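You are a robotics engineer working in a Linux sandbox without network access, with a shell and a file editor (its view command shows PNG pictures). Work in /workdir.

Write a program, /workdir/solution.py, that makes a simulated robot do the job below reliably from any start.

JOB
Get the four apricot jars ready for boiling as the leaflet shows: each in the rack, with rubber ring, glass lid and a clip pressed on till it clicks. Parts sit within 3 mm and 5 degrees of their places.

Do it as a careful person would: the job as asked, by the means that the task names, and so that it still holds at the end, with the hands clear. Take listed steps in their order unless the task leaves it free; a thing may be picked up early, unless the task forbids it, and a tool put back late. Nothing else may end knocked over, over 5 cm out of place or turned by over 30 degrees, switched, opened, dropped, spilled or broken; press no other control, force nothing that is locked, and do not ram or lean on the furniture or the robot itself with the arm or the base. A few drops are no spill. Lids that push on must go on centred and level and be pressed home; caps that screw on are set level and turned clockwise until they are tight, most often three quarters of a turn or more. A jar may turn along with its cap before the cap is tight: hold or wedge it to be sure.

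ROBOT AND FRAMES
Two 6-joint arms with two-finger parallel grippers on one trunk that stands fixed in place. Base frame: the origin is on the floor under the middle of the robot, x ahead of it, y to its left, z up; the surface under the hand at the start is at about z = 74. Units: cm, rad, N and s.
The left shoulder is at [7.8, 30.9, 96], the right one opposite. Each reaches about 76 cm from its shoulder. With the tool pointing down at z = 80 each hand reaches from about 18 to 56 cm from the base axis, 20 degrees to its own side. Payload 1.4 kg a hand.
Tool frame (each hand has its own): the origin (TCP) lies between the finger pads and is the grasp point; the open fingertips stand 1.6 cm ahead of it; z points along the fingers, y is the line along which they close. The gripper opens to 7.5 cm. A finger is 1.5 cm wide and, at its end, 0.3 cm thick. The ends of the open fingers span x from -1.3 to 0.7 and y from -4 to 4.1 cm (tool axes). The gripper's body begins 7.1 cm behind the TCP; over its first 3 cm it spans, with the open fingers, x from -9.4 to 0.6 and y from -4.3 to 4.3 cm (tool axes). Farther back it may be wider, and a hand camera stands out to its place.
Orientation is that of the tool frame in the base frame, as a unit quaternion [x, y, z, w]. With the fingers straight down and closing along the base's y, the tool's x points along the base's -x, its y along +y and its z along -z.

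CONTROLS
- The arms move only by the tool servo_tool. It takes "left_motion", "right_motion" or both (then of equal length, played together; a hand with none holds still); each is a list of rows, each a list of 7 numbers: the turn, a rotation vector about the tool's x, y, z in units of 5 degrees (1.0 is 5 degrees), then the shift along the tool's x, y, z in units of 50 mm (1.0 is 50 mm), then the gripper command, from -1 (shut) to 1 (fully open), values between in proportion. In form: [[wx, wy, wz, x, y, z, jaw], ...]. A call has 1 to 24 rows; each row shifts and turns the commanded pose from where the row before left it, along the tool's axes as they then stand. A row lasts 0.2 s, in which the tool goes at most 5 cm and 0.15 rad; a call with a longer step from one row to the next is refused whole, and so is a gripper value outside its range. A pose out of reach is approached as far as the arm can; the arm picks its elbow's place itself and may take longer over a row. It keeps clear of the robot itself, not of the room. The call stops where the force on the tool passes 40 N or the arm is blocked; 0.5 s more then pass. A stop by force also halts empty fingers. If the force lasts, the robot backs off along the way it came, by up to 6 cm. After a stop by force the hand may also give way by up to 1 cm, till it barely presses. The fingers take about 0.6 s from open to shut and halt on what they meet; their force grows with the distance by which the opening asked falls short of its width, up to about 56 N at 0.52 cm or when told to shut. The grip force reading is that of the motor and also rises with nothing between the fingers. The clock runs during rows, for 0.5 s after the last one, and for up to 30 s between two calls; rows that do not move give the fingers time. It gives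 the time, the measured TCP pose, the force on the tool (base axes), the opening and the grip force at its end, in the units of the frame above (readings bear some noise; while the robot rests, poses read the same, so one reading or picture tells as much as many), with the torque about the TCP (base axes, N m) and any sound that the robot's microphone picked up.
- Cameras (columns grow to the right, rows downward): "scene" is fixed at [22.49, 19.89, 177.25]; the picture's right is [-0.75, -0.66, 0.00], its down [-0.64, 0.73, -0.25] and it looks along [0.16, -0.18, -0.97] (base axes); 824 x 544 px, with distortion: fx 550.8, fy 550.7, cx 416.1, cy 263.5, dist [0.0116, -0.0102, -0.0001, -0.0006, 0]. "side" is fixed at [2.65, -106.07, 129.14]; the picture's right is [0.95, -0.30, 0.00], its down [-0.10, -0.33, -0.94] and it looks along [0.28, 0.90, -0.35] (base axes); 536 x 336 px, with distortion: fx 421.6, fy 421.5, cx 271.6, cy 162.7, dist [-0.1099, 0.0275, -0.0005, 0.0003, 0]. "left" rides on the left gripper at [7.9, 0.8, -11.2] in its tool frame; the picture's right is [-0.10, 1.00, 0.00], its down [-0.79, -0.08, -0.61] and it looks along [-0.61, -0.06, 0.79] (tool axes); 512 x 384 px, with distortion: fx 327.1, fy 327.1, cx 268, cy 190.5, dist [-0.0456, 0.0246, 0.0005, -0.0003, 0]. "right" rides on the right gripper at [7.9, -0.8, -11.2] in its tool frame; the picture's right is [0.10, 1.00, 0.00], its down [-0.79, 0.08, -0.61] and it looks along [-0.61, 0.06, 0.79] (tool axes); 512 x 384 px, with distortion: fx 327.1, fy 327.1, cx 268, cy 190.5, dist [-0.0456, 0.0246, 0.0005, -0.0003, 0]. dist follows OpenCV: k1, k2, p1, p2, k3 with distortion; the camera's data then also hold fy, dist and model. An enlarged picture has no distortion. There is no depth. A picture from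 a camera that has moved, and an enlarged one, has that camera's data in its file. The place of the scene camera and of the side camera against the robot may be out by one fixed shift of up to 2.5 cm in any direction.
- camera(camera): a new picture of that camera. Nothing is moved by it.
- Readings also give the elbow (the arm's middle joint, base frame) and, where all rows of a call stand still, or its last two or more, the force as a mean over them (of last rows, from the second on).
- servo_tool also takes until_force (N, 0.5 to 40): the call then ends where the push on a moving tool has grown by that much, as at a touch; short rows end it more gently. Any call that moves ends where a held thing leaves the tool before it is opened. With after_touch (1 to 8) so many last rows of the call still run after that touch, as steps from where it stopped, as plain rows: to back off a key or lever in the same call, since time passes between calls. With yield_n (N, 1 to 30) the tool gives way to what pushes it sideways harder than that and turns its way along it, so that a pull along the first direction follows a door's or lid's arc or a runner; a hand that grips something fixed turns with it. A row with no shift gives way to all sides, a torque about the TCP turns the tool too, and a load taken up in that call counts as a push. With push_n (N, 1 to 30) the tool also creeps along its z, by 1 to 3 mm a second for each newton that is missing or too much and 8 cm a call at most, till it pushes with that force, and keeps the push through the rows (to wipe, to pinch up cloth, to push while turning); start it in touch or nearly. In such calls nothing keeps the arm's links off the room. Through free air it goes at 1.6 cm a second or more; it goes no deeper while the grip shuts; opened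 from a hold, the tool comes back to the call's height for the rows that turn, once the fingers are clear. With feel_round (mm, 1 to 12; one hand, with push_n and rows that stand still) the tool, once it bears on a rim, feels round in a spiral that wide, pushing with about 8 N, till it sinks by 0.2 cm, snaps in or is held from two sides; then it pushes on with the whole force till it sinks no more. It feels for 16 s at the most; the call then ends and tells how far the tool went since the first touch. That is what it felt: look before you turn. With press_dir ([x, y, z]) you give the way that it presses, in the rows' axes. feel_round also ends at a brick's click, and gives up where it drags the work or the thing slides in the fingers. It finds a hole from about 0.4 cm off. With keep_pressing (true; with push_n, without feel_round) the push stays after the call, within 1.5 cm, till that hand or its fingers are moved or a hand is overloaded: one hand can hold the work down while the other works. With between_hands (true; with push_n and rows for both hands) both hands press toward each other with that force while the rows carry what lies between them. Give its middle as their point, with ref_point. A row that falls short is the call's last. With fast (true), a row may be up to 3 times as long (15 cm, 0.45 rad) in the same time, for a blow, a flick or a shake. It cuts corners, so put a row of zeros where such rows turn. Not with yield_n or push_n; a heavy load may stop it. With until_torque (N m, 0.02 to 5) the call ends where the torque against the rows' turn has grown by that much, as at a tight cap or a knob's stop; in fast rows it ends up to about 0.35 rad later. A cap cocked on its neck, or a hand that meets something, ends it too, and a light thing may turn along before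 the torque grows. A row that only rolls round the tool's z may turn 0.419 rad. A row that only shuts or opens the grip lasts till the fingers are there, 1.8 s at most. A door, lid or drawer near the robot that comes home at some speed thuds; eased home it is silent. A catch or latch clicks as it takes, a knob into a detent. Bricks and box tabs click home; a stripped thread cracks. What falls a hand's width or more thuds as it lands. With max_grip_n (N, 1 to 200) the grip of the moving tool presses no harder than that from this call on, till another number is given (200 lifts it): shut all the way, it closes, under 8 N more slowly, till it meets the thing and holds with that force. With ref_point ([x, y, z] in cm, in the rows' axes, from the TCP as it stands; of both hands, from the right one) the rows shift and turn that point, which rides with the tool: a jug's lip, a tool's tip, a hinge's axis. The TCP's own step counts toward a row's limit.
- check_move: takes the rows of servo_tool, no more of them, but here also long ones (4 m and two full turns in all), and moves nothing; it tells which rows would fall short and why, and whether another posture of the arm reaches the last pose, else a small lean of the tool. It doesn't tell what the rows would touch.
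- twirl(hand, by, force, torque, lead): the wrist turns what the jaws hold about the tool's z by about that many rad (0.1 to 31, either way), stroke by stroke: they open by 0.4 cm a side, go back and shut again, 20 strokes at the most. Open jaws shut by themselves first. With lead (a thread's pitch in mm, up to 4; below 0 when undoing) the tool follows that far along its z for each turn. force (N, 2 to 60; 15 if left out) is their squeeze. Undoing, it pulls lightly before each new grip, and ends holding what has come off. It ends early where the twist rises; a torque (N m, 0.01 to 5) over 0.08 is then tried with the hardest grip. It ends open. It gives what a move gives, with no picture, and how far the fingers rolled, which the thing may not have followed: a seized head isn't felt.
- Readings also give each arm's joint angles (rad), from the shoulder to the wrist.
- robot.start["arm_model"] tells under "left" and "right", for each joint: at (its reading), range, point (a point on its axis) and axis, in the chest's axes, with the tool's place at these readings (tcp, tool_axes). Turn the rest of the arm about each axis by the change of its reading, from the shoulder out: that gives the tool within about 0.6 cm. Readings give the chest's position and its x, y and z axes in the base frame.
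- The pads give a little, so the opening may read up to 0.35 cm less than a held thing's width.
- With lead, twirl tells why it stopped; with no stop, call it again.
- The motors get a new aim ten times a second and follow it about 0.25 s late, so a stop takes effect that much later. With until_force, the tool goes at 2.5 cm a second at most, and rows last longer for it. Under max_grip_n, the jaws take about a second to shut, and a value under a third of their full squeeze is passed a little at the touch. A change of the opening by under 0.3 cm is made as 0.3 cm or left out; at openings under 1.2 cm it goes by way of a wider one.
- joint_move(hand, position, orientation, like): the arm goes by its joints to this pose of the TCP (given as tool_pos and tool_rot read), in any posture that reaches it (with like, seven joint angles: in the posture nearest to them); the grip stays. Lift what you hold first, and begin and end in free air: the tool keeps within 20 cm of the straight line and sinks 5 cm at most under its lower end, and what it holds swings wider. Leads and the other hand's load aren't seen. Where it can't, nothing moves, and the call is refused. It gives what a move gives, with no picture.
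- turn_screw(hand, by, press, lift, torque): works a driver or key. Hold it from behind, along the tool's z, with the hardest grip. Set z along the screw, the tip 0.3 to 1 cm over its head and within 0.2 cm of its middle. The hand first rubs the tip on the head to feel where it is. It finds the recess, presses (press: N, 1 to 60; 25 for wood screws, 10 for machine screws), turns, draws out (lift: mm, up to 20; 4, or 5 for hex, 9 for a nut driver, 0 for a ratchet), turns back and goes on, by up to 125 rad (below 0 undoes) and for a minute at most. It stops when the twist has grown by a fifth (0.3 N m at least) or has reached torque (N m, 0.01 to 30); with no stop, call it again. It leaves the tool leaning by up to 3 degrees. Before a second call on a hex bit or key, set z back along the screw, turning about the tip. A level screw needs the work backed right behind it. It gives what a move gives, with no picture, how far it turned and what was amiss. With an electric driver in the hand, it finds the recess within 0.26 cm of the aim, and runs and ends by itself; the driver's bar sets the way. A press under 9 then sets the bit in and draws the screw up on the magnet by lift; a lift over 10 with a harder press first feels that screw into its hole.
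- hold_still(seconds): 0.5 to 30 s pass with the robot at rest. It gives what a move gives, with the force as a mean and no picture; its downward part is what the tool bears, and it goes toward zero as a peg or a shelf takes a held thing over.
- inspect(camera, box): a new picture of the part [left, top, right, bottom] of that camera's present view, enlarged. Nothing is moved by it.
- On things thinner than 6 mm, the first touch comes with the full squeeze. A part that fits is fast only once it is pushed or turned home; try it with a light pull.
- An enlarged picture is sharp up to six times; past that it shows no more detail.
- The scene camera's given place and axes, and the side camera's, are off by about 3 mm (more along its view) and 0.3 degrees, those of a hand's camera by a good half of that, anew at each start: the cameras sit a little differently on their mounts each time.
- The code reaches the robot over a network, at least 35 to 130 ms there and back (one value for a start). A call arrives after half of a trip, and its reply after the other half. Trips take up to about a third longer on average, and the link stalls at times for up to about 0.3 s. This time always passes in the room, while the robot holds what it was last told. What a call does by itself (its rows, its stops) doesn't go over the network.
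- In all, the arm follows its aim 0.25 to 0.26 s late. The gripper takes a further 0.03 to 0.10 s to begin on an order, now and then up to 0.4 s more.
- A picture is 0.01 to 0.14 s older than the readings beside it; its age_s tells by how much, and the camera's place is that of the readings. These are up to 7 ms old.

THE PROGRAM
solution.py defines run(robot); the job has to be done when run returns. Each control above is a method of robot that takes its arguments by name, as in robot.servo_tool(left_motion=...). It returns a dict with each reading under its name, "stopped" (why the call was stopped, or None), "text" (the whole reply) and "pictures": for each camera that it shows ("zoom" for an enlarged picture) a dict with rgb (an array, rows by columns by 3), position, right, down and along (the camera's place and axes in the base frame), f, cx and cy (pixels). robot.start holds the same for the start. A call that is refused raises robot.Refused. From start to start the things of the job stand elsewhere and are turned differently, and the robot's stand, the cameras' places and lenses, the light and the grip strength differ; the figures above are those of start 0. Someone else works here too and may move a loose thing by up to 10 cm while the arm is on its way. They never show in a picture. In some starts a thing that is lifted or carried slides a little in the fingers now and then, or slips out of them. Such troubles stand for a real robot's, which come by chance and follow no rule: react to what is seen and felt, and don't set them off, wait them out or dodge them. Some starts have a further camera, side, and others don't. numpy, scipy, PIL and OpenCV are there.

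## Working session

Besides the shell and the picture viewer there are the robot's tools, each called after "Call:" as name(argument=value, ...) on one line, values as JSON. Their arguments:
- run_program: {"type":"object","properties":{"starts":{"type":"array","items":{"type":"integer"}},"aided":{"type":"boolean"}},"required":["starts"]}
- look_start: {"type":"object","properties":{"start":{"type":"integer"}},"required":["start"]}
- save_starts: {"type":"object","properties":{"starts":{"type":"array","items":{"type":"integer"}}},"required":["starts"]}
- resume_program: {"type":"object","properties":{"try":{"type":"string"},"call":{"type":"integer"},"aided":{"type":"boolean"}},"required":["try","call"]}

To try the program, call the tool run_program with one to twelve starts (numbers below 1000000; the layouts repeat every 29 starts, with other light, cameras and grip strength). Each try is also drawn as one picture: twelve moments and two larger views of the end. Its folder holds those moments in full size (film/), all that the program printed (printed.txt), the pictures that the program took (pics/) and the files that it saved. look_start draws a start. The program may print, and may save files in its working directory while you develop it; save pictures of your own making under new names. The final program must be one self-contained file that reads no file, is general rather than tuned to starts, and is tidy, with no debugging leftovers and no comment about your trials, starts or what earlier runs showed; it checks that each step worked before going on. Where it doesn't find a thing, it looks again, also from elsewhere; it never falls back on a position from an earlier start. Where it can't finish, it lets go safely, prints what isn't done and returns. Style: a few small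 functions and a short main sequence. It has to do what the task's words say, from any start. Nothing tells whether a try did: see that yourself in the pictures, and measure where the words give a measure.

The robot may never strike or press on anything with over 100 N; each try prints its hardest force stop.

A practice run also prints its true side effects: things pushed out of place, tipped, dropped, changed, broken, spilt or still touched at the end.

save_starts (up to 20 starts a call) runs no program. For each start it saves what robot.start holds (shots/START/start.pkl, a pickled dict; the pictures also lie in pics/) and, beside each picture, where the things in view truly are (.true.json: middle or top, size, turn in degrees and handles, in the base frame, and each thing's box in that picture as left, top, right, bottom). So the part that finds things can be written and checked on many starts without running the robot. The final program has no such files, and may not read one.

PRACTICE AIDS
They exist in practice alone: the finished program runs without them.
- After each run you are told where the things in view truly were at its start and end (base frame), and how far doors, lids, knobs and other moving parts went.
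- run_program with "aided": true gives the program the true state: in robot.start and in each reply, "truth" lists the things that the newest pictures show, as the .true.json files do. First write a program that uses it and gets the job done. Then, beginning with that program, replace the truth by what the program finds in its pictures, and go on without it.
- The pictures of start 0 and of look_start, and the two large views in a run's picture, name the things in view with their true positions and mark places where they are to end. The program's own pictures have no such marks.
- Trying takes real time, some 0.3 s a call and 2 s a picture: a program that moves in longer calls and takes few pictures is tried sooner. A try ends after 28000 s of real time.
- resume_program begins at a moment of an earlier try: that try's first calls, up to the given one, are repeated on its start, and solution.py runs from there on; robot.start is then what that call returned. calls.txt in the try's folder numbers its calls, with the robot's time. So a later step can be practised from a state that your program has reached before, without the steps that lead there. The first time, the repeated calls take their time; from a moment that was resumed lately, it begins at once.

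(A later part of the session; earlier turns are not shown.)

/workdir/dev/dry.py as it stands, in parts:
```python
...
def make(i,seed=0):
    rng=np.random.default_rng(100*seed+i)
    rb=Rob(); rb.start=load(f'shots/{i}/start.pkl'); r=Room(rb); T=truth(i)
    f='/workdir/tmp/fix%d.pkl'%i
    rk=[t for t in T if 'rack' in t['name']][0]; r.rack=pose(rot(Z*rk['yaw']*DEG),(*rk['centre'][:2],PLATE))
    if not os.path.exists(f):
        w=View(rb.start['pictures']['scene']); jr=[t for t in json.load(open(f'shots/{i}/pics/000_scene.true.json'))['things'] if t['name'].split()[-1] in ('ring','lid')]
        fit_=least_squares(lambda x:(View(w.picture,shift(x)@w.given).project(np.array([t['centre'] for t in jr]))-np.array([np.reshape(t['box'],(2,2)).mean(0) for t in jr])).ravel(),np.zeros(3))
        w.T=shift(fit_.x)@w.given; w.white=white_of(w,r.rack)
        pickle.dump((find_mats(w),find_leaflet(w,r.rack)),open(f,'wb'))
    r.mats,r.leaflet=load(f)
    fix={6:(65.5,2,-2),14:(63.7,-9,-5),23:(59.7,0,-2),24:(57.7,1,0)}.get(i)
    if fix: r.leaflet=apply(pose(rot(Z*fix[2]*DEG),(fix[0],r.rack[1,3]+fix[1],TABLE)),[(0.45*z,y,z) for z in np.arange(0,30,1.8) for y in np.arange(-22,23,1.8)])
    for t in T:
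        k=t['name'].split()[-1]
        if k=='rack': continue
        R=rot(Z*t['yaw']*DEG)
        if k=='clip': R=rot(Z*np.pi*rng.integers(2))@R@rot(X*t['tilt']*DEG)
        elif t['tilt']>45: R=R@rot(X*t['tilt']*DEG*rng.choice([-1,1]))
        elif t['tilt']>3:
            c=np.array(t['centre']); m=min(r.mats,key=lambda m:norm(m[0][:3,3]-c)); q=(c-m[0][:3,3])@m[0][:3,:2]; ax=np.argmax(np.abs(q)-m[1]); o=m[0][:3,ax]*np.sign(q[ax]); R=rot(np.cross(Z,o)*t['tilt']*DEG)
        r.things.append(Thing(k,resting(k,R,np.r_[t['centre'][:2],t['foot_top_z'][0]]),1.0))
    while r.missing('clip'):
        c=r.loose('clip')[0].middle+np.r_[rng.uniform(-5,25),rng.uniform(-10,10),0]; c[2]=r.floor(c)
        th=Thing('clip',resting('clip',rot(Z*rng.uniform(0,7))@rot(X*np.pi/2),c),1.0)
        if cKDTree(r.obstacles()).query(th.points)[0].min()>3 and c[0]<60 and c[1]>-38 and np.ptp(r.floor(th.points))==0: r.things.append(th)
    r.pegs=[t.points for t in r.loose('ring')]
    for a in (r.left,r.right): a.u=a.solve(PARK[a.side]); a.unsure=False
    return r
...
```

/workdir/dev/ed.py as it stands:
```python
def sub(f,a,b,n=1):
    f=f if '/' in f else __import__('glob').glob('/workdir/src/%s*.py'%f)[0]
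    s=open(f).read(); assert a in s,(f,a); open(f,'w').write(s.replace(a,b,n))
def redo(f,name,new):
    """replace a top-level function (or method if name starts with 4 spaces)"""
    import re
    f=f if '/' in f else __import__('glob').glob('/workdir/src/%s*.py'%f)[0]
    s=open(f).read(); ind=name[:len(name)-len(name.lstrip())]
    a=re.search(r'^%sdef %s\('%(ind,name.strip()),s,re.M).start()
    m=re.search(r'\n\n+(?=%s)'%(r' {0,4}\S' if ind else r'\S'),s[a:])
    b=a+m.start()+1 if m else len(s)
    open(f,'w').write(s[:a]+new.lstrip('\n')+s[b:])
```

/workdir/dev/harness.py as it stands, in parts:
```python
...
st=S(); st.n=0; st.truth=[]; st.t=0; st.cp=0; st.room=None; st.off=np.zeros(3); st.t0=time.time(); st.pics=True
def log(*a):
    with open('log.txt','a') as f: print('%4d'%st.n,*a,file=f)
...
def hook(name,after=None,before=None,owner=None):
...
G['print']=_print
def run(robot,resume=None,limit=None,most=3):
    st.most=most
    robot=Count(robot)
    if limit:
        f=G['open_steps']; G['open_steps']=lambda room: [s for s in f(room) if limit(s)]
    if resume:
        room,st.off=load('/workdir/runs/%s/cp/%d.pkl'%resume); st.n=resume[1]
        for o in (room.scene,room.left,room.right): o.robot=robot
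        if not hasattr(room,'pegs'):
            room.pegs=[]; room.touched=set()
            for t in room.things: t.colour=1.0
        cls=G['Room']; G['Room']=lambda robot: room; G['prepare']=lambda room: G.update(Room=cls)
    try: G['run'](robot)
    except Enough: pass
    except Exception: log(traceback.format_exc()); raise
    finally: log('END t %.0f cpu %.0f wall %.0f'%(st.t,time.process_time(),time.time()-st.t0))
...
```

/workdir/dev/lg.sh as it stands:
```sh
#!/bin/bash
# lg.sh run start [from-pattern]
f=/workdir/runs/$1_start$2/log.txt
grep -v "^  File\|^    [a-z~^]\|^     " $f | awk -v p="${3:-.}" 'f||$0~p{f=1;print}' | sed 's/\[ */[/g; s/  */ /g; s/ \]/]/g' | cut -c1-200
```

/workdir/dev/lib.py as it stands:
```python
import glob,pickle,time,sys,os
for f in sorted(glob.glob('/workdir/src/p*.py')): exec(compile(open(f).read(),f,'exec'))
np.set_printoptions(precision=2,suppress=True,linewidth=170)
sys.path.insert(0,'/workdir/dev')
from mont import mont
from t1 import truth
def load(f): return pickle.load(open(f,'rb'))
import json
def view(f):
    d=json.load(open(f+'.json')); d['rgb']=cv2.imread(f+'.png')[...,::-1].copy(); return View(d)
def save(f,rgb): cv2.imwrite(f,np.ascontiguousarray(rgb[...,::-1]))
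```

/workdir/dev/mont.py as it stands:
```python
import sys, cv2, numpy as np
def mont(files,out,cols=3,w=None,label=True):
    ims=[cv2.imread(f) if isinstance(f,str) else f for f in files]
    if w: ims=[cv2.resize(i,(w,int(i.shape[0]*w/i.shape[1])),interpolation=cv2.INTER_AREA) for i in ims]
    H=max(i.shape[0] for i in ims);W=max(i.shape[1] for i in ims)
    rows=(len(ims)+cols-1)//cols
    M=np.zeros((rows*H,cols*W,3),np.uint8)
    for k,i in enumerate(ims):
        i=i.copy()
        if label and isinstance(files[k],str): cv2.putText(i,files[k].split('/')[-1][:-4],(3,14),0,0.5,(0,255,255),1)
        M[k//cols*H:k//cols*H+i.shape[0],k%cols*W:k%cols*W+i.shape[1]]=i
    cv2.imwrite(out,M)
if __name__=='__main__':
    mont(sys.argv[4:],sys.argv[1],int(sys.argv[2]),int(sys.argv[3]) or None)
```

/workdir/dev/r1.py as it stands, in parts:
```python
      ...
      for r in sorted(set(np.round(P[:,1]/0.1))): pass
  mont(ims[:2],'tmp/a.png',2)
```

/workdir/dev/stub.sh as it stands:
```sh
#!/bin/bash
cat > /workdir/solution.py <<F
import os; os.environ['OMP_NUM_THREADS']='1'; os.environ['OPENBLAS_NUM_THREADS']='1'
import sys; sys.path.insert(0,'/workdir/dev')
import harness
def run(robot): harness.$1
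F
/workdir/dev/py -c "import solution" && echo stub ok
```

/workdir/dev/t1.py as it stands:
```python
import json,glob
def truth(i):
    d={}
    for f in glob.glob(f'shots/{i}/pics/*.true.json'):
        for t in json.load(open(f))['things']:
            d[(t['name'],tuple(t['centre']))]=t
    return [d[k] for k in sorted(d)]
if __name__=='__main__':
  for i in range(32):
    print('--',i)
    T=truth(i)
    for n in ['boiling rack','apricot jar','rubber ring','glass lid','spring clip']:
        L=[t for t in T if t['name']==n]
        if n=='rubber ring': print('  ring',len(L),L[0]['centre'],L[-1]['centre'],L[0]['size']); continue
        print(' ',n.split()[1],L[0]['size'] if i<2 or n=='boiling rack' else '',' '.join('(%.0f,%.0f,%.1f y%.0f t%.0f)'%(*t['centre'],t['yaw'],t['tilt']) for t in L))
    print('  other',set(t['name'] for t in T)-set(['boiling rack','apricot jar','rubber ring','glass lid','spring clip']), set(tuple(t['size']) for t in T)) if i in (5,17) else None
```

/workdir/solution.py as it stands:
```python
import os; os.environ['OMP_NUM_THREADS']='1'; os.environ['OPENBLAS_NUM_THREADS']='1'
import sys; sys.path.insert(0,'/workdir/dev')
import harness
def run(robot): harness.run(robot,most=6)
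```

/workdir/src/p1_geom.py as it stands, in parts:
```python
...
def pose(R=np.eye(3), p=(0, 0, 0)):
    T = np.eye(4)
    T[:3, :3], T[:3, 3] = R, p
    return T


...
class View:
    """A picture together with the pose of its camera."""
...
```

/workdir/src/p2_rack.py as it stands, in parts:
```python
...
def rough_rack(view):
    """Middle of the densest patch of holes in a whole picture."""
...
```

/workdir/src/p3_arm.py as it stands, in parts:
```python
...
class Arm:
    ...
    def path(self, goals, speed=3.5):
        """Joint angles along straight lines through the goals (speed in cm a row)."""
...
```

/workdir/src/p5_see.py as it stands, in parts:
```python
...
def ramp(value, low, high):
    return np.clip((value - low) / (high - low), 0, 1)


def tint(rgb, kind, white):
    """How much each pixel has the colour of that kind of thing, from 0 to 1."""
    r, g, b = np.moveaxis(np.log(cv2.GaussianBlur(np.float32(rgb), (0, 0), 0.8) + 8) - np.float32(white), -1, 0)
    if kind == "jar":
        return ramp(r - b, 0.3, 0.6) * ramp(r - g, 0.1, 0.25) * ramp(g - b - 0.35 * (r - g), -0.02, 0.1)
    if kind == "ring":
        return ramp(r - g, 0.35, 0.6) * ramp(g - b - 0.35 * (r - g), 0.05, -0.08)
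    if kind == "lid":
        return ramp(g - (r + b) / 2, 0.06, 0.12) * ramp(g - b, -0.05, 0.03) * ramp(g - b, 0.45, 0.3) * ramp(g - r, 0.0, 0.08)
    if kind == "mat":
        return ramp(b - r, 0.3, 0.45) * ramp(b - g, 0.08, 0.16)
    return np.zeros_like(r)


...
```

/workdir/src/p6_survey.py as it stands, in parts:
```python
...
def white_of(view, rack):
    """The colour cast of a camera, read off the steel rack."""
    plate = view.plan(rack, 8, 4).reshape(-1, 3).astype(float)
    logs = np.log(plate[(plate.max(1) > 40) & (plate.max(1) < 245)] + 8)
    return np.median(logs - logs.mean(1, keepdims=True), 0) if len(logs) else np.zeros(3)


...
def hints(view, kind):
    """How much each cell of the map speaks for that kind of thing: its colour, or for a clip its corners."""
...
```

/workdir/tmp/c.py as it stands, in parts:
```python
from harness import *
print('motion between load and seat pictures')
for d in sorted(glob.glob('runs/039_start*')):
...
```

```bash
cd /workdir; cp -r src tmp/src_039; cat > tmp/e.py <<'E'
from ed import *
sub('p5','''        return ramp(r - b, 0.3, 0.6) * ramp(r - g, 0.1, 0.25) * ramp(g - b - 0.35 * (r - g), -0.02, 0.1)''','''        return ramp(r - b, 0.25, 0.45) * ramp(r - g, 0.1, 0.22) * ramp(g - b - 0.45 * (r - g), -0.02, 0.06)''')
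sub('p5','''ramp(g - b - 0.35 * (r - g), 0.05, -0.08)''','''ramp(g - b - 0.5 * (r - g), 0.05, -0.05)''')
sub('p5','''ramp(g - (r + b) / 2, 0.06, 0.12) * ramp(g - b, -0.05, 0.03)''','''ramp(g - (r + b) / 2, 0.04, 0.09) * ramp(g - b, -0.09, -0.02)''')
E
dev/py tmp/e.py
cat > tmp/tn.py <<'E'
from lib import *
import re
rows=collections.defaultdict(list)
for f in sorted(glob.glob('runs/039_*/dump/*.pkl')):
    who,kind=re.match(r'\d+_(.*)_(\w+)\.pkl',os.path.basename(f)).groups()
    if kind=='clip': continue
    d=load(f); v=View(d['pic'],d['T'],d['white'])
    th=fit(v,kind,d['found'],[0.01]*3+[0.05]*3,blurs=(0.035,))
    rows[who,kind].append((th.score,th.colour,f[9:]))
for k,L in sorted(rows.items()):
    a=np.array([l[:2] for l in L]); print(k,len(L),'score',np.percentile(a[:,0],[0,10,50,90]),'colour',np.percentile(a[:,1],[0,10,50,90]),[l[2].replace('/dump','')[:13] for l in sorted(L)[:3]])
E
time dev/py tmp/tn.py
```

```text
('approach', 'jar') 36 score [0.17 0.39 0.54 0.61] colour [0.33 0.37 0.44 0.51] ['start8/0130_a', 'start11/0142_', 'start8/0235_a']
('approach', 'lid') 22 score [0.34 0.37 0.48 0.56] colour [0.48 0.55 0.81 0.95] ['start8/0589_a', 'start8/0605_a', 'start8/0560_a']
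('approach', 'ring') 40 score [0.59 0.65 0.77 0.8 ] colour [0.42 0.85 0.99 1.  ] ['start2/0338_a', 'start8/0516_a', 'start2/0463_a']
('install', 'jar') 31 score [0.26 0.43 0.5  0.57] colour [0.37 0.41 0.48 0.59] ['start13/0192_', 'start8/0179_i', 'start9/0210_i']
('install', 'lid') 18 score [0.35 0.41 0.46 0.53] colour [0.57 0.61 0.73 0.85] ['start1/0449_i', 'start4/0503_i', 'start1/0418_i']
('install', 'ring') 28 score [0.39 0.58 0.69 0.76] colour [0.62 0.8  0.87 1.  ] ['start4/0332_i', 'start13/0334_', 'start1/0338_i']
('load', 'jar') 53 score [0.29 0.36 0.44 0.53] colour [0.29 0.37 0.49 0.59] ['start8/0208_l', 'start8/0196_l', 'start6/0161_l']
('load', 'lid') 18 score [0.27 0.35 0.43 0.48] colour [0.87 0.89 0.99 1.  ] ['start4/0487_l', 'start1/0437_l', 'start4/0457_l']
('load', 'ring') 30 score [0.47 0.54 0.61 0.66] colour [0.83 0.85 0.89 0.92] ['start1/0327_l', 'start8/0486_l', 'start4/0279_l']
('open_gap', 'ring') 38 score [0.51 0.54 0.69 0.73] colour [0.39 0.72 0.96 1.  ] ['start9/0459_o', 'start4/0363_o', 'start2/0352_o']
('true_seat', 'jar') 29 score [0.38 0.42 0.52 0.66] colour [0.26 0.33 0.45 0.51] ['start9/0346_t', 'start9/0409_t', 'start13/0403_']
('true_seat', 'lid') 13 score [0.37 0.39 0.47 0.55] colour [0.59 0.65 0.74 0.83] ['start1/0657_t', 'start6/0855_t', 'start6/0813_t']
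('true_seat', 'ring') 18 score [0.36 0.55 0.67 0.71] colour [0.42 0.64 0.81 0.89] ['start1/0438_t', 'start4/0488_t', 'start6/0419_t']
real	0m15.799s
user	0m13.702s
sys	0m1.799s
```

```bash
cd /workdir; cat > tmp/tn2.py <<'E'
from lib import *
ims=[]
for i in range(32):
    s=load(f'shots/{i}/start.pkl'); w=View(s['pictures']['scene']); T=truth(i)
    m=rough_rack(w)
    rk=[t for t in T if 'rack' in t['name']][0]; rack=pose(rot(Z*rk['yaw']*DEG),(*(rk['centre'][:2] if m is None else m[:2]),PLATE))
    w.white=white_of(w,rack)
    im=np.dstack([hints(w,k) for k in ('ring','lid','jar')])
    ims.append(cv2.resize(np.uint8(255*im),None,fx=0.45,fy=0.45,interpolation=cv2.INTER_AREA))
    cv2.putText(ims[-1],str(i),(2,14),0,0.5,(255,255,255)); ims[-1][:, -1]=128; ims[-1][-1]=128
save('tmp/a.png',np.vstack([np.hstack(ims[k:k+8]) for k in range(0,32,8)]))
E
dev/py tmp/tn2.py
```

```text
(no output)
```

View /workdir/tmp/a.png

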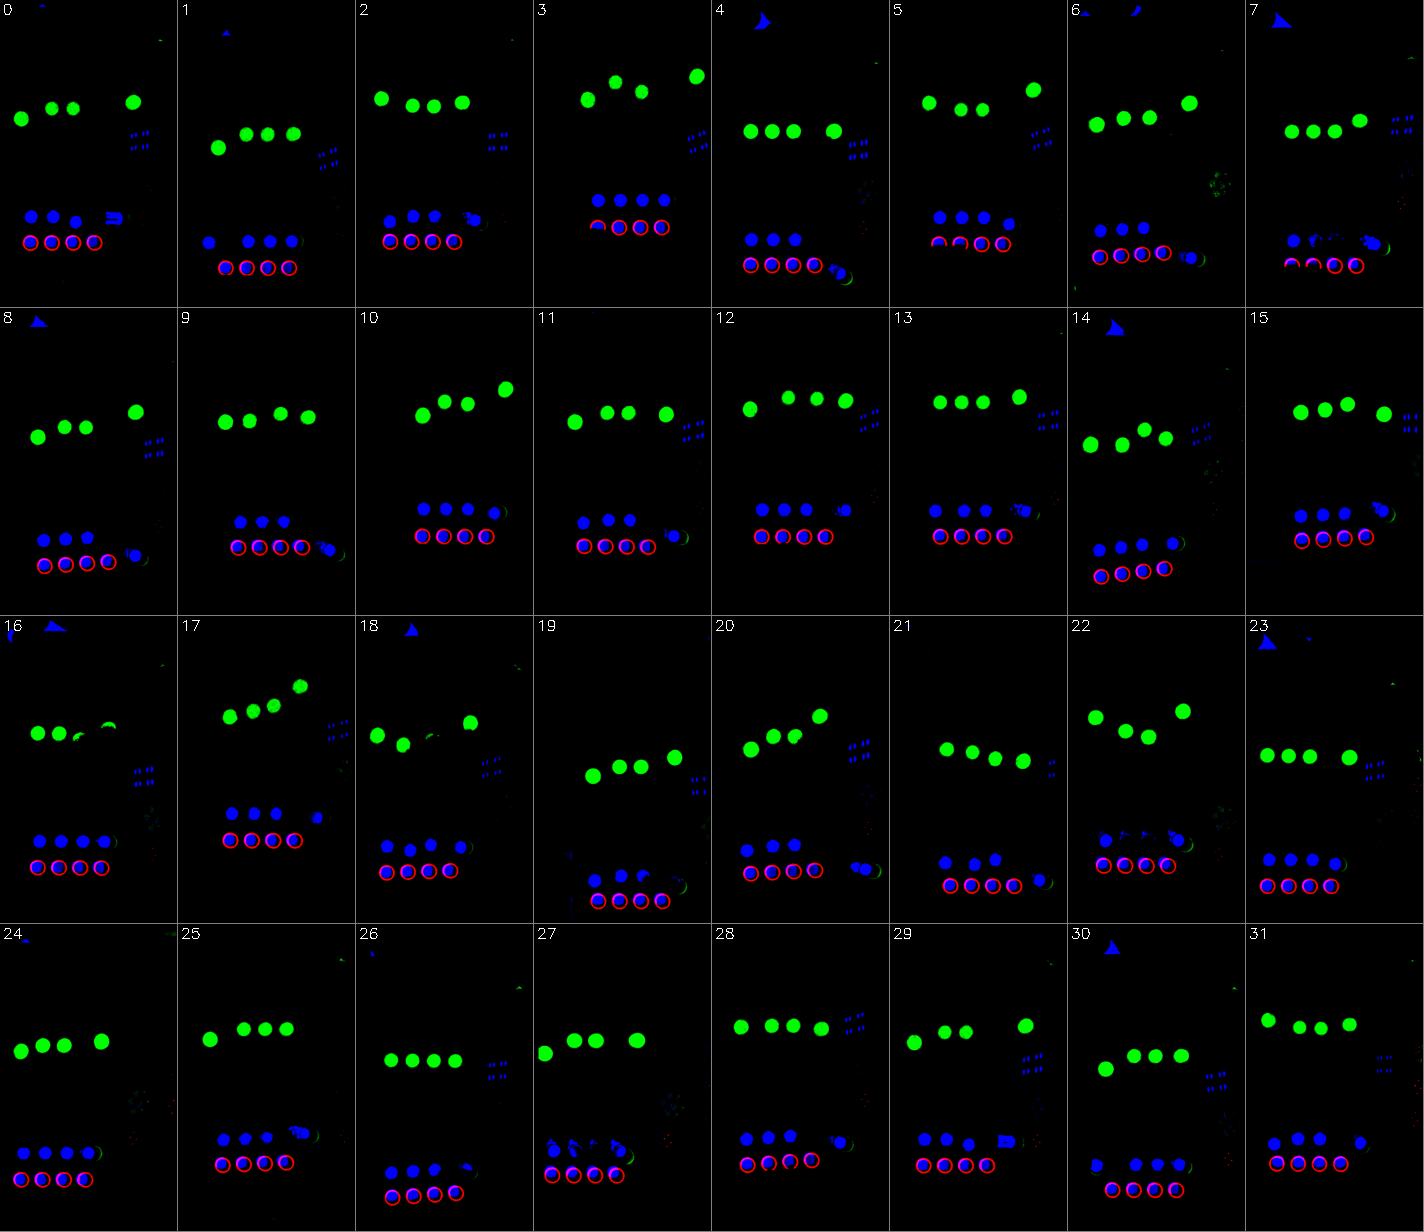

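```bash
cd /workdir; cat tmp/rs.py; dev/py tmp/rs.py 039 | cut -c1-170
```

```text
import re,glob,sys
import numpy as np
def vec(s): return np.array([float(x) for x in s.split()])
for f in sorted(glob.glob('runs/%s_start*/log.txt'%sys.argv[1])):
    L=[re.sub(r'\s+',' ',l).replace('[ ','[').replace(' ]',']').strip() for l in open(f)]
    cur=None
    for l in L+['0 PLAN']:
        if ' PLAN' in l:
            if cur: print(f[5:16],cur)
            cur=None
            m=re.match(r'(\d+) PLAN ring \d (\w)\w+ \[.*?\] tilt (\d+) yaw (-?\d+) lean (\d+).*yaw (-?\d+) lean (\d+)',l)
            if m: cur='%s t%s y%s l%s>y%s l%s'%(m[1],m[3],m[4],m[5],m[6],m[7])
        elif cur:
            if 'see open_gap' in l: cur+=' |og'+(re.search(r'err (\[.*?\])',l) or ['','?'])[1]
            if 'lowered' in l and '|og' in cur: cur+=' lw'+re.search(r'miss (\[.*?\])',l)[1]
            if 'hold' in l: cur+=' w'+l.split()[3]
            if ' load ring' in l: cur+=' |ld'+(re.search(r'err (\[.*?\])',l) or ['','?'])[1]+re.search(r'tilt (\S+)',l)[1]
            if 'true_seat' in l: cur+=' st'+(re.search(r'err (\[.*?\])',l) or ['','?'])[1]+re.search(r'tilt (\S+)',l)[1]
            if 'DONE' in l: cur+=' OK'
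            if 'TROUBLE' in l: cur+=' !!'+l.split('PRINT')[1][-22:]
039_start1/ 182 t0 y12 l20>y-21 l20 |og[0.06 0.28 0.11] lw[-0.07 -0.01 -0.27] w0.4 |ld[-0.07 0.07 -0.06]3.3 st[0.06 0.02 0.]0.6 lw[-0.05 0.04 -0.13] OK
039_start1/ 217 t1 y12 l20>y-16 l20 |og[-0.08 0.19 0.08] lw[0.09 0.04 -0.18] w0.53 |ld[-0.08 0.11 -0.05]5.0 st[0.05 0.07 -0.14]0.6 lw[-0.06 0.02 -0.23] OK
039_start1/ 257 t1 y12 l21>y-25 l20 |og[0.07 0.24 0.06] lw[0.04 0.06 -0.08] w0.49 |ld[-0.08 -0.03 -0.16]5.7 st[0.02 -0.07 -0.12]0.5 lw[-0.05 0.05 -0.18] OK
039_start1/ 298 t2 y12 l19>y-6 l20 |og[0.02 0.35 0.06] lw[0.02 0.02 -0.04] w0.53 |ld[-0.04 0.06 -0.18]6.0 st[0.06 0.07 -0.22]0.8 lw[0.01 0.05 -0.2] OK
039_start13 215 t0 y-12 l31>y-27 l32 |og[0.01 0.25 -0.15] lw[0.06 0.19 -0.18] w0.54 |ld[0.16 -0.01 -0.08]4.5 st[0.3 -0.11 -0.12]0.8 lw[0.09 -0.12 -0.1] !!ing does not sit
039_start13 294 t0 y12 l31>y-47 l32 |og[-0.15 0.31 -0.15] lw[-0.03 0.01 -0.15] w0.51 |ld[0.11 0.01 -0.16]3.5 st[0.25 -0.15 -0.11]0.9 lw[-0.09 0.11 -0.18] OK
039_start13 334 t1 y0 l21>y-17 l20 |og[-0.18 0.28 -0.07] lw[0.02 0.09 -0.14] w0.54 |ld[0.01 0.06 -0.2]3.5 st[0.19 0.09 -0.28]0.9 lw[0.13 -0.03 -0.18] OK
039_start13 376 t0 y0 l14>y-32 l14 |og[-0.16 0.18 -0.18] lw[0.16 -0.02 -0.4] w0.54 |ld[0.03 -0.08 -0.13]3.9 st[0.12 -0.2 -0.1]1.2 lw[-0. -0.03 0.26] OK !! no ring can be 
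039_start2/ 177 t0 y12 l20>y-35 l20 |og[0.11 0.21 0.17] lw[-0.05 0.02 -0.21] w0.51 |ld[0.16 -0.06 -0.03]5.5 st[0.22 -0.15 -0.03]1.0 lw[-0.07 0.06 -0.13] !!ing does not si
039_start2/ 236 t8 y-10 l19>y-10 l20 |og[0.09 -0.05 0.06]
039_start2/ 252 t1 y12 l20>y-21 l20 |og[0.07 0.17 0.1] lw[-0.04 -0.05 -0.09] w0.54 |ld[0.16 -0. -0.07]5.3 st[0.3 0.04 -0.1]0.9 lw[-0.01 -0.04 -0.17] OK
039_start2/ 288 t0 y12 l20>y-33 l20 |og[0.09 0.16 0.13] lw[-0.2 -0.07 -0.42] !! fingers missed a ring
039_start2/ 335 t22 y-258 l16>y-31 l20 |og[-0.04 0.29 0.06] !!ething on its way down
039_start2/ 374 t22 y8 l38>y-98 l20 |og[0.1 0.16 0.1] lw[-0.01 -0.02 -0.14] w0.5 |ld[0.06 -0.16 -0.11]4.6 st[0.15 -0.11 0.02]1.4 lw[-0.09 0.11 -0.13] OK
039_start2/ 420 t0 y78 l20>y-15 l20 |og[0.01 0.18 0.09] !!ething on its way down
039_start2/ 460 t1 y90 l15>y-17 l14 |og[0.06 0.22 0.12] lw[-0.06 0.04 -0.04] w0.54 |ld[0.05 -0.08 -0.1]6.7 st[0.19 0.02 -0.15]0.8 lw[0.03 0.03 -0.18] OK
039_start4/ 175 t0 y12 l20>y-30 l20 |og[0.14 0.21 0.27] lw[-0.01 0. -0.24] w0.51 |ld[0.16 0.07 -0.06]6.8 st[0.32 -0.01 -0.05]0.7 lw[-0.03 0.03 -0.22] OK
039_start4/ 213 t1 y12 l20>y-9 l20 |og[0.17 0.25 0.22] lw[0.02 0.05 -0.1] w0.51 |ld[0.19 0.06 -0.03]9.2 st[0.25 0.14 -0.03]0.7 lw[0.03 -0. -0.29] OK
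039_start4/ 249 t0 y12 l20>y-32 l20 |og[0.1 0.24 0.18] lw[0.05 0.08 -0.02] w0.51 |ld[0.21 0.02 -0.09]10.4 st[0.21 0.03 -0.1]0.5 lw[-0.05 0.09 -0.52] OK
039_start4/ 292 t1 y78 l21>y-9 l20 |og[0.04 0.37 0.24] lw[-0.05 0.1 -0.18] w0.5 |ld[0.12 0.04 -0.11]9.8 st[0.14 -0.06 -0.08]0.9 lw[0.13 0.14 -0.18] !!ing does not sit rig
039_start4/ 347 t16 y-12 l35>y-9 l20 |og[0.13 0.13 -0.03]
039_start6/ 179 t0 y8 l20>y-18 l20 |og[-0.17 0.34 0.03] lw[0.03 -0.09 -0.17] w0.51 |ld[0.19 -0.05 -0.02]5.0 st[0.19 0.05 0.04]0.6 lw[0.02 -0. -0.25] OK
039_start6/ 221 t0 y8 l20>y-20 l20 |og[-0.17 0.25 0.01] lw[-0.02 0.08 -0.12] w0.51 |ld[0.16 0.09 -0.06]4.8 st[0.25 0.01 -0.07]0.4 lw[-0.01 0.06 -0.07] OK
039_start6/ 261 t0 y8 l20>y-34 l20 |og[-0.2 0.2 -0.05] lw[-0.03 0.06 -0.11] w0.52 |ld[0.2 -0.04 -0.05]4.4 st[0.23 -0.07 -0.05]0.3 lw[0.04 -0.02 -0.19] OK
039_start6/ 305 t1 y74 l20>y-25 l20 |og[-0.39 0.19 0.03] lw[-0.1 0.05 -0.09] w0.51 |ld[-0.01 0.03 -0.09]6.4 st[0.16 0.02 -0.14]0.4 lw[-0.02 -0.02 -0.15] OK
039_start8/ 260 t0 y8 l26>y-32 l26 |og[-0.27 0.44 -0.14] lw[0.03 0.04 -0.04] w0.54 |ld[0.17 0.03 -0.15]4.8 st[0.24 -0.07 -0.16]0.7 lw[-0. -0.03 -0.3] OK
039_start8/ 300 t0 y8 l20>y-0 l20 |og[-0.09 0.49 -0.13] lw[-0.03 -0.02 -0.14] w0.54 |ld[-0.02 0.24 -0.27]4.9 st[0.14 0.34 -0.25]0.7 lw[0.01 0.01 -0.04] OK
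039_start8/ 339 t11 y8 l20>y-37 l20
039_start8/ 342 t17 y6 l30>y-34 l14
039_start8/ 345 t0 y8 l14>y-47 l14 |og[-0.29 0.48 -0.16] lw[-0. 0.06 -0.02] w0.54 |ld[0.17 0.01 -0.13]6.4 st[0.32 0.02 -0.07]0.9 lw[0.02 0.06 -0.16] !!ing does not sit ri
039_start8/ 396 t9 y13 l18>y-29 l20 |og[0.19 0.18 -0.1]
039_start8/ 414 t21 y-12 l28>y-5 l9 |og[-0.3 0.18 -0.18] lw[-0.35 -0.19 -0.53] !! fingers missed a ring
039_start8/ 452 t24 y-261 l23>y-30 l20 |og[-0.74 0.49 -0.27] lw[-0.23 -0.12 -0.36] w0.49 |ld[-0. -0.12 -0.12]7.1 st[0.03 -0.22 -0.09]0.5 lw[0.02 0.14 -0.04] !!ing does no
039_start8/ 512 t11 y-106 l3>y-27 l9 |og[-0.18 -0.46 -0.16]
039_start9/ 210 t0 y12 l31>y-30 l32 |og[0.03 0.16 -0.14] lw[0.03 0.06 -0.29] w0.52 |ld[0.09 -0.11 -0.09]4.3 st[0.26 -0.22 -0.09]0.9 lw[-0.12 0. -1.64] OK
039_start9/ 257 t0 y12 l26>y-15 l26 |og[0.05 0.25 -0.19] lw[-0.04 -0.04 -0.3] w0.52 |ld[0.14 -0.11 -0.23]4.9 st[0.27 -0.11 -0.3]0.6 lw[-0.54 0.12 -1.24] !!ing does not si
039_start9/ 317 t0 y12 l26>y-19 l26 |og[0.08 0.23 -0.23] lw[0.07 -0.07 -0.15] w0.52 |ld[0.09 -0.14 -0.24]4.6 st[0.6 -0.32 -0.57]2.3 !!ething on its way down |ld[0.23 -0.1
039_start9/ 383 t1 y-12 l25>y-9 l26 |og[0.07 0.05 -0.16] lw[0.06 0.01 -0.41] w0.44 |ld[0.06 -0.04 -0.11]0.3 st[0.18 0.04 -0.12]1.0 lw[0.05 -0.03 -0.09] !!ing does not sit
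039_start9/ 444 t7 y0 l25>y-27 l32 |og[-0.05 0.08 -0.11]
039_start9/ 459 t0 y-0 l20>y-61 l20 |og[0.05 0.37 -0.12] lw[0.06 -0.03 0.04] w0.56 |ld[-0.01 0.05 -0.15]6.8 st[0.09 -0. -0.17]0.6 lw[-0.16 0.1 -0.38] OK !! no ring can be
```

```bash
cd /workdir; for s in 4 9 13 8 11; do echo == $s; dev/lg.sh 039 $s | grep -B7 "TROUBLE" | grep -v "rack \[\|SURVEY\|id clip" | cut -c1-150 | head -34; done
```

```text
== 4
 316 lowered miss [-0.05 0.1 -0.18] [0.2 0.9 0.] F [-1.1, 0.1, 0.4]
 317 hold left 0.5 miss [0.15 0.13 -0.19]
 320 load ring #0 s0.51 (0.51) w0.50 d [-0.08 -0.08 -0.] r [-1. -3. -1.] tilt 9.8 err [0.12 0.04 -0.11] T 9
 321 see true_seat jar s0.50 d [-0. -0.03 -0.08] r1 tilt 0.9 err [0.14 -0.06 -0.08] T 0 
 321 seat d [-0.05 0.09 -0.08]
 328 lowered miss [0.13 0.14 -0.18] [-1.3 3.7 0.2] F [-0.2, 0.1, 0.5]
 332 see install ring s0.32 d [0.81 0.03 -0.18] r6 tilt 6.2 err [1.02 0.13 -0.71] T 10 
 332 TROUBLE/PRINT a ring does not sit right
--
 347 PLAN ring 1 left [42.3 24.3 83.1] tilt 16 yaw -12 lean 35 r9.9 to [42.6 24.4 82.6] yaw -9 lean 20 t 472 cpu 36
 351 see approach ring s0.52 d [0.02 0.05 -0.24] r9 tilt 10.3 err [-0.04 0.02 -0.17] T 10 
 356 lowered miss [-0.01 0.04 0.08] [-0.2 0.9 0.1] F [0.2, -0.1, -0.8]
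 363 see open_gap ring s0.42 d [0.37 0.21 -0.36] r10 tilt 0.4 err [0.13 0.13 -0.03] T 0 
 363 PLAN lid 2 left [38. -1.1 75.4] tilt 3 yaw -45 lean 17 r9.6 to [50.7 12.8 83.3] yaw -25 lean 20 t 502 cpu 40
 366 see approach lid s0.28 d [-0.01 -0.36 -0.03] r4 tilt 1.5 err [0.01 -0.3 -0.17] T 0 
 369 lowered miss [-0.02 -0.03 -0.26] [-2.5 -0.2 -0.1] F [-2.5, 3.1, 5.8]
 371 TROUBLE/PRINT the fingers missed a lid
--
 483 lowered miss [-0.34 0.23 -0.61] [0.4 0.7 -0.2] F [1.1, -0.4, 0.4]
 484 hold left 5.68 miss [-0.27 0.22 -0.62]
 487 load lid #0 s0.22 (0.22) w5.68 d [-0.22 -0.01 -0.31] r [-0. -0. -1.] tilt 7.6 err [0.42 0.12 -0.19] T 7
 488 see true_seat ring s0.46 d [0.03 0.23 -0.11] r1 tilt 0.5 err [0.1 0.14 -0.06] T 0 
 488 seat d [0.03 0.23 -0.11]
 499 lowered miss [-0.19 -0.01 -0.05] [2. 0.6 0.] F [1.0, -1.0, 1.3]
 503 see install lid s0.33 d [0.03 0.08 0.08] r5 tilt 5.2 err [0.23 0.13 -0.23] T 5 
 503 TROUBLE/PRINT a lid does not sit right
--
 536 id lid False s0.12 [18.8 -51.29 75.31] tilt 17
 541 id lid False s0.10 [74.34 17.56 75.36] tilt 10
 542 id lid False s0.13 [71.05 20.35 75.35] tilt 15
 545 id lid False s0.20 [49.74 23.6 76.27] tilt 10
 546 id lid False s0.19 [50.43 23.96 75.69] tilt 4
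 550 id lid False s0.15 [50.47 16.87 75.62] tilt 7
 551 id lid False s0.16 [50.75 16.67 75.57] tilt 11
== 9
 96 DONE jar true off [-0.13 0.06 -0.] tilt 0 yaw 
 96 PLAN jar 2 left [45.9 28.6 79.3] tilt 1 yaw 2 lean 26 r9.6 to [60.4 15.5 74.9] yaw -12 lean 26 t 148 cpu 17
 99 see approach jar s0.51 d [-0.05 0.17 0.05] r1 tilt 1.1 err [0.14 0.25 -0.07] T 0 
 105 lowered miss [0.02 0.04 0.22] [0.7 -0.1 0.1] F [-1.2, 0.1, 1.9]
 106 hold left 5.64 miss [-0.01 0.08 0.22]
 108 STOP stopped in row 5 (left hand): the held thing left the tool; the commanded pose is now the measured one
 108 TRAVEL the left hand was held up on its way goal [60.14 15.53 87.27] [-0.26 0.91 0.95 0.72 -0. -0.05] at [45.86 28.44 95.94] [-0.04 0.16 1.75 0.6
 108 TROUBLE/PRINT the left hand was held up on its way
--
 276 lowered miss [-0.04 -0.04 -0.3] [-2.2 0.3 -0.1] F [-0.6, -0.6, -0.5]
 277 hold left 0.52 miss [-0.19 -0.02 -0.33]
 280 load ring #0 s0.51 (0.51) w0.52 d [-0.45 0.05 0.09] r [1. -1. 1.] tilt 4.9 err [0.14 -0.11 -0.23] T 4
 281 see true_seat jar s0.49 d [0.25 -0.13 -0.3] r2 tilt 0.6 err [0.27 -0.11 -0.3] T 0 
 281 seat d [0.16 -0.15 -0.3]
 288 lowered miss [-0.54 0.12 -1.24] [3. 1.2 0.] F [2.6, -0.4, 0.0]
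 291 see install ring s0.52 d [0.56 0.04 0.96] r14 tilt 13.4 err [0.18 0.02 0.11] T 14 
 291 TROUBLE/PRINT a ring does not sit right
--
 323 lowered miss [-0.01 -0.01 -0.07] [0.3 -0.4 -0.] F [-1.3, -1.2, 0.9]
 330 see open_gap ring s0.54 d [0.06 0.4 0.01] r3 tilt 0.6 err [0.08 0.23 -0.23] T 0 
 341 lowered miss [0.07 -0.07 -0.15] [-0.2 0.2 -0.2] F [-0.3, 0.4, -0.8]
 342 hold left 0.52 miss [-0.14 0.01 -0.17]
 345 load ring #0 s0.50 (0.50) w0.56 d [-0.35 0.07 0.04] r [-0. -1. -1.] tilt 4.6 err [0.09 -0.14 -0.24] T 4
 346 see true_seat jar s0.36 d [0.81 -0.46 -0.57] r3 tilt 2.3 err [0.6 -0.32 -0.57] T 0 
 346 seat d [0.48 -0.43 -0.58]
 352 TROUBLE/PRINT the left hand met something on its way down
--
 404 lowered miss [0.06 0.01 -0.41] [1.8 -0.2 -0.] F [-6.4, 0.6, 5.0]
 405 hold left 0.44 miss [-0.26 -0.01 -0.44]
 408 load ring #0 s0.63 (0.63) w0.44 d [-0.1 -0.03 0.14] r [-1. 3. -2.] tilt 0.3 err [0.06 -0.04 -0.11] T 1
 409 see true_seat jar s0.39 d [0.27 0.07 -0.12] r2 tilt 1.0 err [0.18 0.04 -0.12] T 0 
 409 seat d [0.17 -0.03 -0.12]
 415 lowered miss [0.05 -0.03 -0.09] [-1.8 -3.1 -0.] F [2.4, -0.8, 0.6]
 419 see install ring s0.56 d [-0.07 0.14 1.3] r8 tilt 6.6 err [0.05 0.03 0.14] T 7 
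== 13
 169 lowered miss [-0.01 -0.06 0.09] [-0.4 -0. -0.3] F [-1.5, 0.4, -1.1]
 170 hold left 5.64 miss [-0.15 0.01 0.03]
 173 load jar #0 s0.31 (0.31) w5.59 d [-0.08 -0.03 -0.18] r [-2. 1. -2.] tilt 1.6 err [0.17 -0.07 -0.18] T 0
 174 seat d [-0.02 0.07 -0.09]
 176 load jar #0 s0.30 (0.30) w5.59 d [0.01 -0.01 -0.06] r [-1. -1. -1.] tilt 1.7 err [0.09 -0.23 -0.08] T 2
 188 lowered miss [-0.14 0.24 -0.33] [1.1 0. 0.2] F [-0.8, -1.8, -4.1]
 192 see install jar s0.22 d [0.3 -0.15 0.01] r8 tilt 1.5 err [0.11 -0.1 -0.08] T 0 NONE
 192 TROUBLE/PRINT a jar does not sit right
--
 248 lowered miss [0.06 0.19 -0.18] [-6.2 -1.6 0.1] F [-0.5, 0.6, -0.9]
 249 hold left 0.54 miss [-0.05 0.16 -0.22]
 252 load ring #0 s0.55 (0.55) w0.54 d [-0.3 -0.07 -0.1] r [-4. 1. -0.] tilt 4.5 err [0.16 -0.01 -0.08] T 4
 253 see true_seat jar s0.55 d [0.27 -0.03 -0.12] r1 tilt 0.8 err [0.3 -0.11 -0.12] T 0 
 253 seat d [0.17 0.03 -0.12]
 264 lowered miss [0.09 -0.12 -0.1] [-0.4 -0.7 -0.2] F [-2.1, 1.2, -1.1]
 267 see install ring s0.59 d [-0.06 -0.01 0.59] r8 tilt 8.4 err [0.1 -0.19 0.03] T 9 
 267 TROUBLE/PRINT a ring does not sit right
--
 429 id ring False s0.09 [19.03 -15.83 75.96] tilt 20
 434 id ring False s-0.00 [14.97 -50.77 75.8] tilt 13
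 435 id ring False s-0.00 [14.96 -50.77 75.8] tilt 13
 438 id ring False s-0.00 [17.41 -51.2 75.8] tilt 13
 439 id ring False s-0.00 [17.41 -51.2 75.8] tilt 13
 443 id ring False s0.09 [18.13 -40.88 75.77] tilt 12
 444 id ring False s0.09 [22.83 -40.33 75.15] tilt 1
 445 TROUBLE/PRINT no ring can be taken
--
 477 id ring False s0.08 [22.58 -11.39 75.16] tilt 3
 482 id ring False s-0.00 [14.99 -50.79 75.8] tilt 13
 483 id ring False s-0.00 [14.98 -50.79 75.8] tilt 13
 486 id ring False s-0.00 [17.41 -51.2 75.8] tilt 13
 487 id ring False s-0.00 [17.41 -51.2 75.8] tilt 13
 491 id ring False s0.08 [24.28 -45. 75.74] tilt 13
 492 id ring False s0.08 [22.86 -39.95 75.78] tilt 15
== 8
 114 seat d [0.83 -0.22 0.45]
 116 load jar #0 s0.40 (0.40) w5.64 d [-0. -0. -0.02] r [-0. -0. -1.] tilt 4.1 err [0.31 0.37 -0.29] T 4
 124 lowered miss [0.01 -0.12 0.07] [-0. 0.3 -0.1] F [1.3, 0.8, -1.2]
 127 see install jar s0.43 d [-0.06 0.07 -0.36] r3 tilt 0.8 err [0.77 0.04 0.09] T 0 
 127 DONE jar true off [-0.04 -0.16 -0.] tilt 0 yaw 
 127 PLAN jar 1 left [39.5 35. 79.2] tilt 1 yaw -2 lean 21 r9.8 to [45.9 8.2 74.9] yaw -29 lean 20 t 202 cpu 18
 130 see approach jar s0.15 d [1.88 4.8 0.73] r24 tilt 23.6 NONE
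 130 TROUBLE/PRINT a jar is not where it was seen
--
 179 DONE jar true off [-0.05 -0.04 -0.] tilt 0 yaw 
 179 PLAN jar 3 left [38.4 38.9 77.6] tilt 91 yaw -62 lean 40 r6.4 to [45.8 18.2 74.9] yaw 1 lean 52 t 271 cpu 29
 183 see approach jar s0.34 d [-0.53 0.33 0.12] r3 tilt 92.3 err [0.55 -1.45 -0.57] T 80 
 191 lowered miss [0. 0.04 0.38] [-0. 0.2 0.1] F [-0.3, -0.7, 0.3]
 192 hold left 5.45 miss [0. 0.04 0.4]
 196 load jar #0 s0.24 (0.24) w5.45 d [-0.34 -0.03 0.19] r [-2. -2. 2.] tilt 3.3 err [0.53 -0.23 1.58] T 171
 197 seat d [0.14 0.15 -0.07]
 205 TROUBLE/PRINT the left hand met something on its way down
--
 367 lowered miss [-0. 0.06 -0.02] [1.6 0.1 0.1] F [-1.4, 0.8, -0.5]
 368 hold left 0.54 miss [-0.09 -0.09 -0.]
 371 load ring #0 s0.47 (0.47) w0.54 d [-0.27 -0.09 0.08] r [-1. -0. -3.] tilt 6.4 err [0.17 0.01 -0.13] T 6
 372 see true_seat jar s0.48 d [0.36 0.22 -0.07] r3 tilt 0.9 err [0.32 0.02 -0.07] T 0 
 372 seat d [0.23 0.2 -0.08]
 378 lowered miss [0.02 0.06 -0.16] [-2.5 1.3 -0.3] F [-2.0, 1.0, 0.5]
 381 see install ring s0.51 d [-0.1 -0.16 0.4] r9 tilt 8.6 err [0.06 -0.25 -0.12] T 9 
 381 TROUBLE/PRINT a ring does not sit right
--
 407 lowered miss [0.09 -0.01 -0.03] [0.4 -0.9 0.1] F [-0.4, 1.1, -0.3]
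 414 see open_gap ring s0.45 d [0.1 -0.28 -0.46] r9 tilt 0.4 err [0.19 0.18 -0.1] T 0 
 414 PLAN ring 3 left [31.7 44.6 76.4] tilt 21 yaw -12 lean 28 r9.8 to [37.3 22.5 82.6] yaw -5 lean 9 t 583 cpu 56
 417 see approach ring s0.60 d [-0.08 0.36 -0.6] r2 tilt 20.2 err [-0.36 0.07 -0.09] T 20 
 422 lowered miss [0.01 0.01 -0.21] [0.1 -0.8 0.2] F [-1.7, -1.8, 4.3]
 429 see open_gap ring s0.56 d [0.16 0.51 0.01] r1 tilt 20.9 err [-0.3 0.18 -0.18] T 21 
 436 lowered miss [-0.35 -0.19 -0.53] [-1.2 -0.5 0.] F [-0.7, -0.4, 0.6]
== 11
 127 load jar #0 s0.51 (0.51) w5.63 d [0.09 -0.02 -0.11] r [1. 0. 2.] tilt 1.2 err [0.09 -0.11 -0.02] T 0
 128 seat d [0.1 -0.04 0.02]
 136 lowered miss [-0.06 0.02 -0.27] [0.5 0.3 0.1] F [0.5, -0.6, -2.0]
 139 see install jar s0.46 d [0.2 -0.07 -0.01] r1 tilt 0.8 err [0.17 -0.14 0.01] T 0 
 139 DONE jar true off [0.08 0.07 -0.] tilt 0 yaw 
 139 PLAN jar 3 left [66.5 34.2 78.4] tilt 1 yaw 1 lean 32 r9.5 to [47.8 14.6 74.9] yaw -21 lean 32 t 226 cpu 19
 142 see approach jar s0.18 d [3.77 1.9 0.97] r10 tilt 9.3 NONE
 142 TROUBLE/PRINT a jar is not where it was seen
 152 id jar False s0.11 [70.31 35.15 79.19] tilt 17
 161 TROUBLE/PRINT no jar can be taken
 176 TROUBLE/PRINT no jar can be taken
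 191 TROUBLE/PRINT no jar can be taken
 206 TROUBLE/PRINT no jar can be taken
 221 TROUBLE/PRINT no jar can be taken
 236 TROUBLE/PRINT no jar can be taken
```

```bash
cd /workdir; cat >> dev/harness.py <<'E'
st.trace=False
def after_follow(r,arm,path,**k):
    if st.trace and len(path):
        who=sys._getframe(2).f_code.co_name
        log('     f %-7s n%d'%(who,len(path)),'want',((path[-1]-st.u0)*1000).round(0),'short',((path[-1]-arm.u)*1000).round(0),'p',arm.T[:3,3].round(2),'lead',(arm.lead[1]*1000).round(0),(arm.lead[-1]*1000).round(0))
hook('follow',after_follow,lambda arm,*a,**k: setattr(st,'u0',arm.u),owner=Arm)
E
sed -i 's/^def run(robot,resume=None,limit=None,most=3):/def run(robot,resume=None,limit=None,most=3,trace=False,moves=None):\n    st.trace=trace\n    if moves:\n        st.moves=0\n        def cnt(*a):\n            st.moves+=1\n            if st.moves>moves: raise Enough\n        hook("advance",before=cnt)/' dev/harness.py
dev/stub.sh 'run(robot,resume=("039_start9",210),most=2,trace=True,moves=2)'; ls runs/039_start9/cp
```

```text
stub ok
127.pkl
158.pkl
181.pkl
210.pkl
257.pkl
317.pkl
383.pkl
444.pkl
459.pkl
501.pkl
549.pkl
58.pkl
597.pkl
96.pkl
```

Call:
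resume_program(try="039_start9", call=210, aided=true)

```text
start 9: the program ran to its end; ended at 389 s after 75 calls; force stops 0; side effects: none; picture: runs/040_start9/film.png
truly, at the start (base frame, cm): boiling rack middle [56.6, 10.4, 76.4], turned -87.0 degrees; apricot jar middle [38.8, 28.7, 79.0], turned -90.0 degrees; rubber ring middle [38.8, 38.5, 75.9], turned -90.0 degrees; glass lid middle [34.4, -7.6, 75.1], turned -92.0 degrees; apricot jar middle [46.6, 28.7, 79.0], turned -90.0 degrees; rubber ring middle [46.6, 38.5, 75.9], turned -90.0 degrees; glass lid middle [43.1, -8.1, 75.4], turned 114.0 degrees; apricot jar middle [54.4, 28.7, 79.0], turned -90.0 degrees; rubber ring middle [54.4, 38.5, 75.9], turned -90.0 degrees; glass lid middle [54.4, -10.5, 75.4], turned -90.0 degrees; apricot jar middle [71.3, 39.1, 78.2], turned -145.0 degrees; rubber ring middle [62.2, 38.5, 75.9], turned -90.0 degrees; glass lid middle [64.3, -9.2, 75.4], turned -33.0 degrees; spring clip middle [40.0, -16.9, 75.6], turned -10.0 degrees; spring clip middle [51.7, -26.7, 75.4], turned 150.0 degrees; spring clip middle [38.8, -30.8, 74.8], turned -61.0 degrees
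truly, at the end (base frame, cm): boiling rack middle [56.6, 10.4, 76.4], turned -87.0 degrees; apricot jar middle [61.7, 5.7, 79.1], turned -114.0 degrees; rubber ring middle [61.7, 5.7, 82.5], turned -140.0 degrees; glass lid middle [34.4, -7.6, 75.1], turned -92.0 degrees; apricot jar middle [51.8, 5.2, 79.1], turned -116.0 degrees; rubber ring middle [61.5, 15.6, 82.5], turned -129.0 degrees; glass lid middle [43.1, -8.1, 75.4], turned 114.0 degrees; apricot jar middle [61.5, 15.6, 79.1], turned -106.0 degrees; rubber ring middle [54.4, 38.2, 75.9], turned -89.0 degrees; glass lid middle [54.4, -10.5, 75.4], turned -90.0 degrees; apricot jar middle [51.3, 15.2, 79.1], turned -175.0 degrees; rubber ring middle [62.2, 38.3, 75.9], turned -89.0 degrees; glass lid middle [64.3, -9.2, 75.4], turned -33.0 degrees; spring clip middle [40.0, -16.9, 75.6], turned -10.0 degrees; spring clip middle [51.7, -26.7, 75.4], turned 150.0 degrees; spring clip middle [38.8, -30.8, 74.8], turned -61.0 degrees
```

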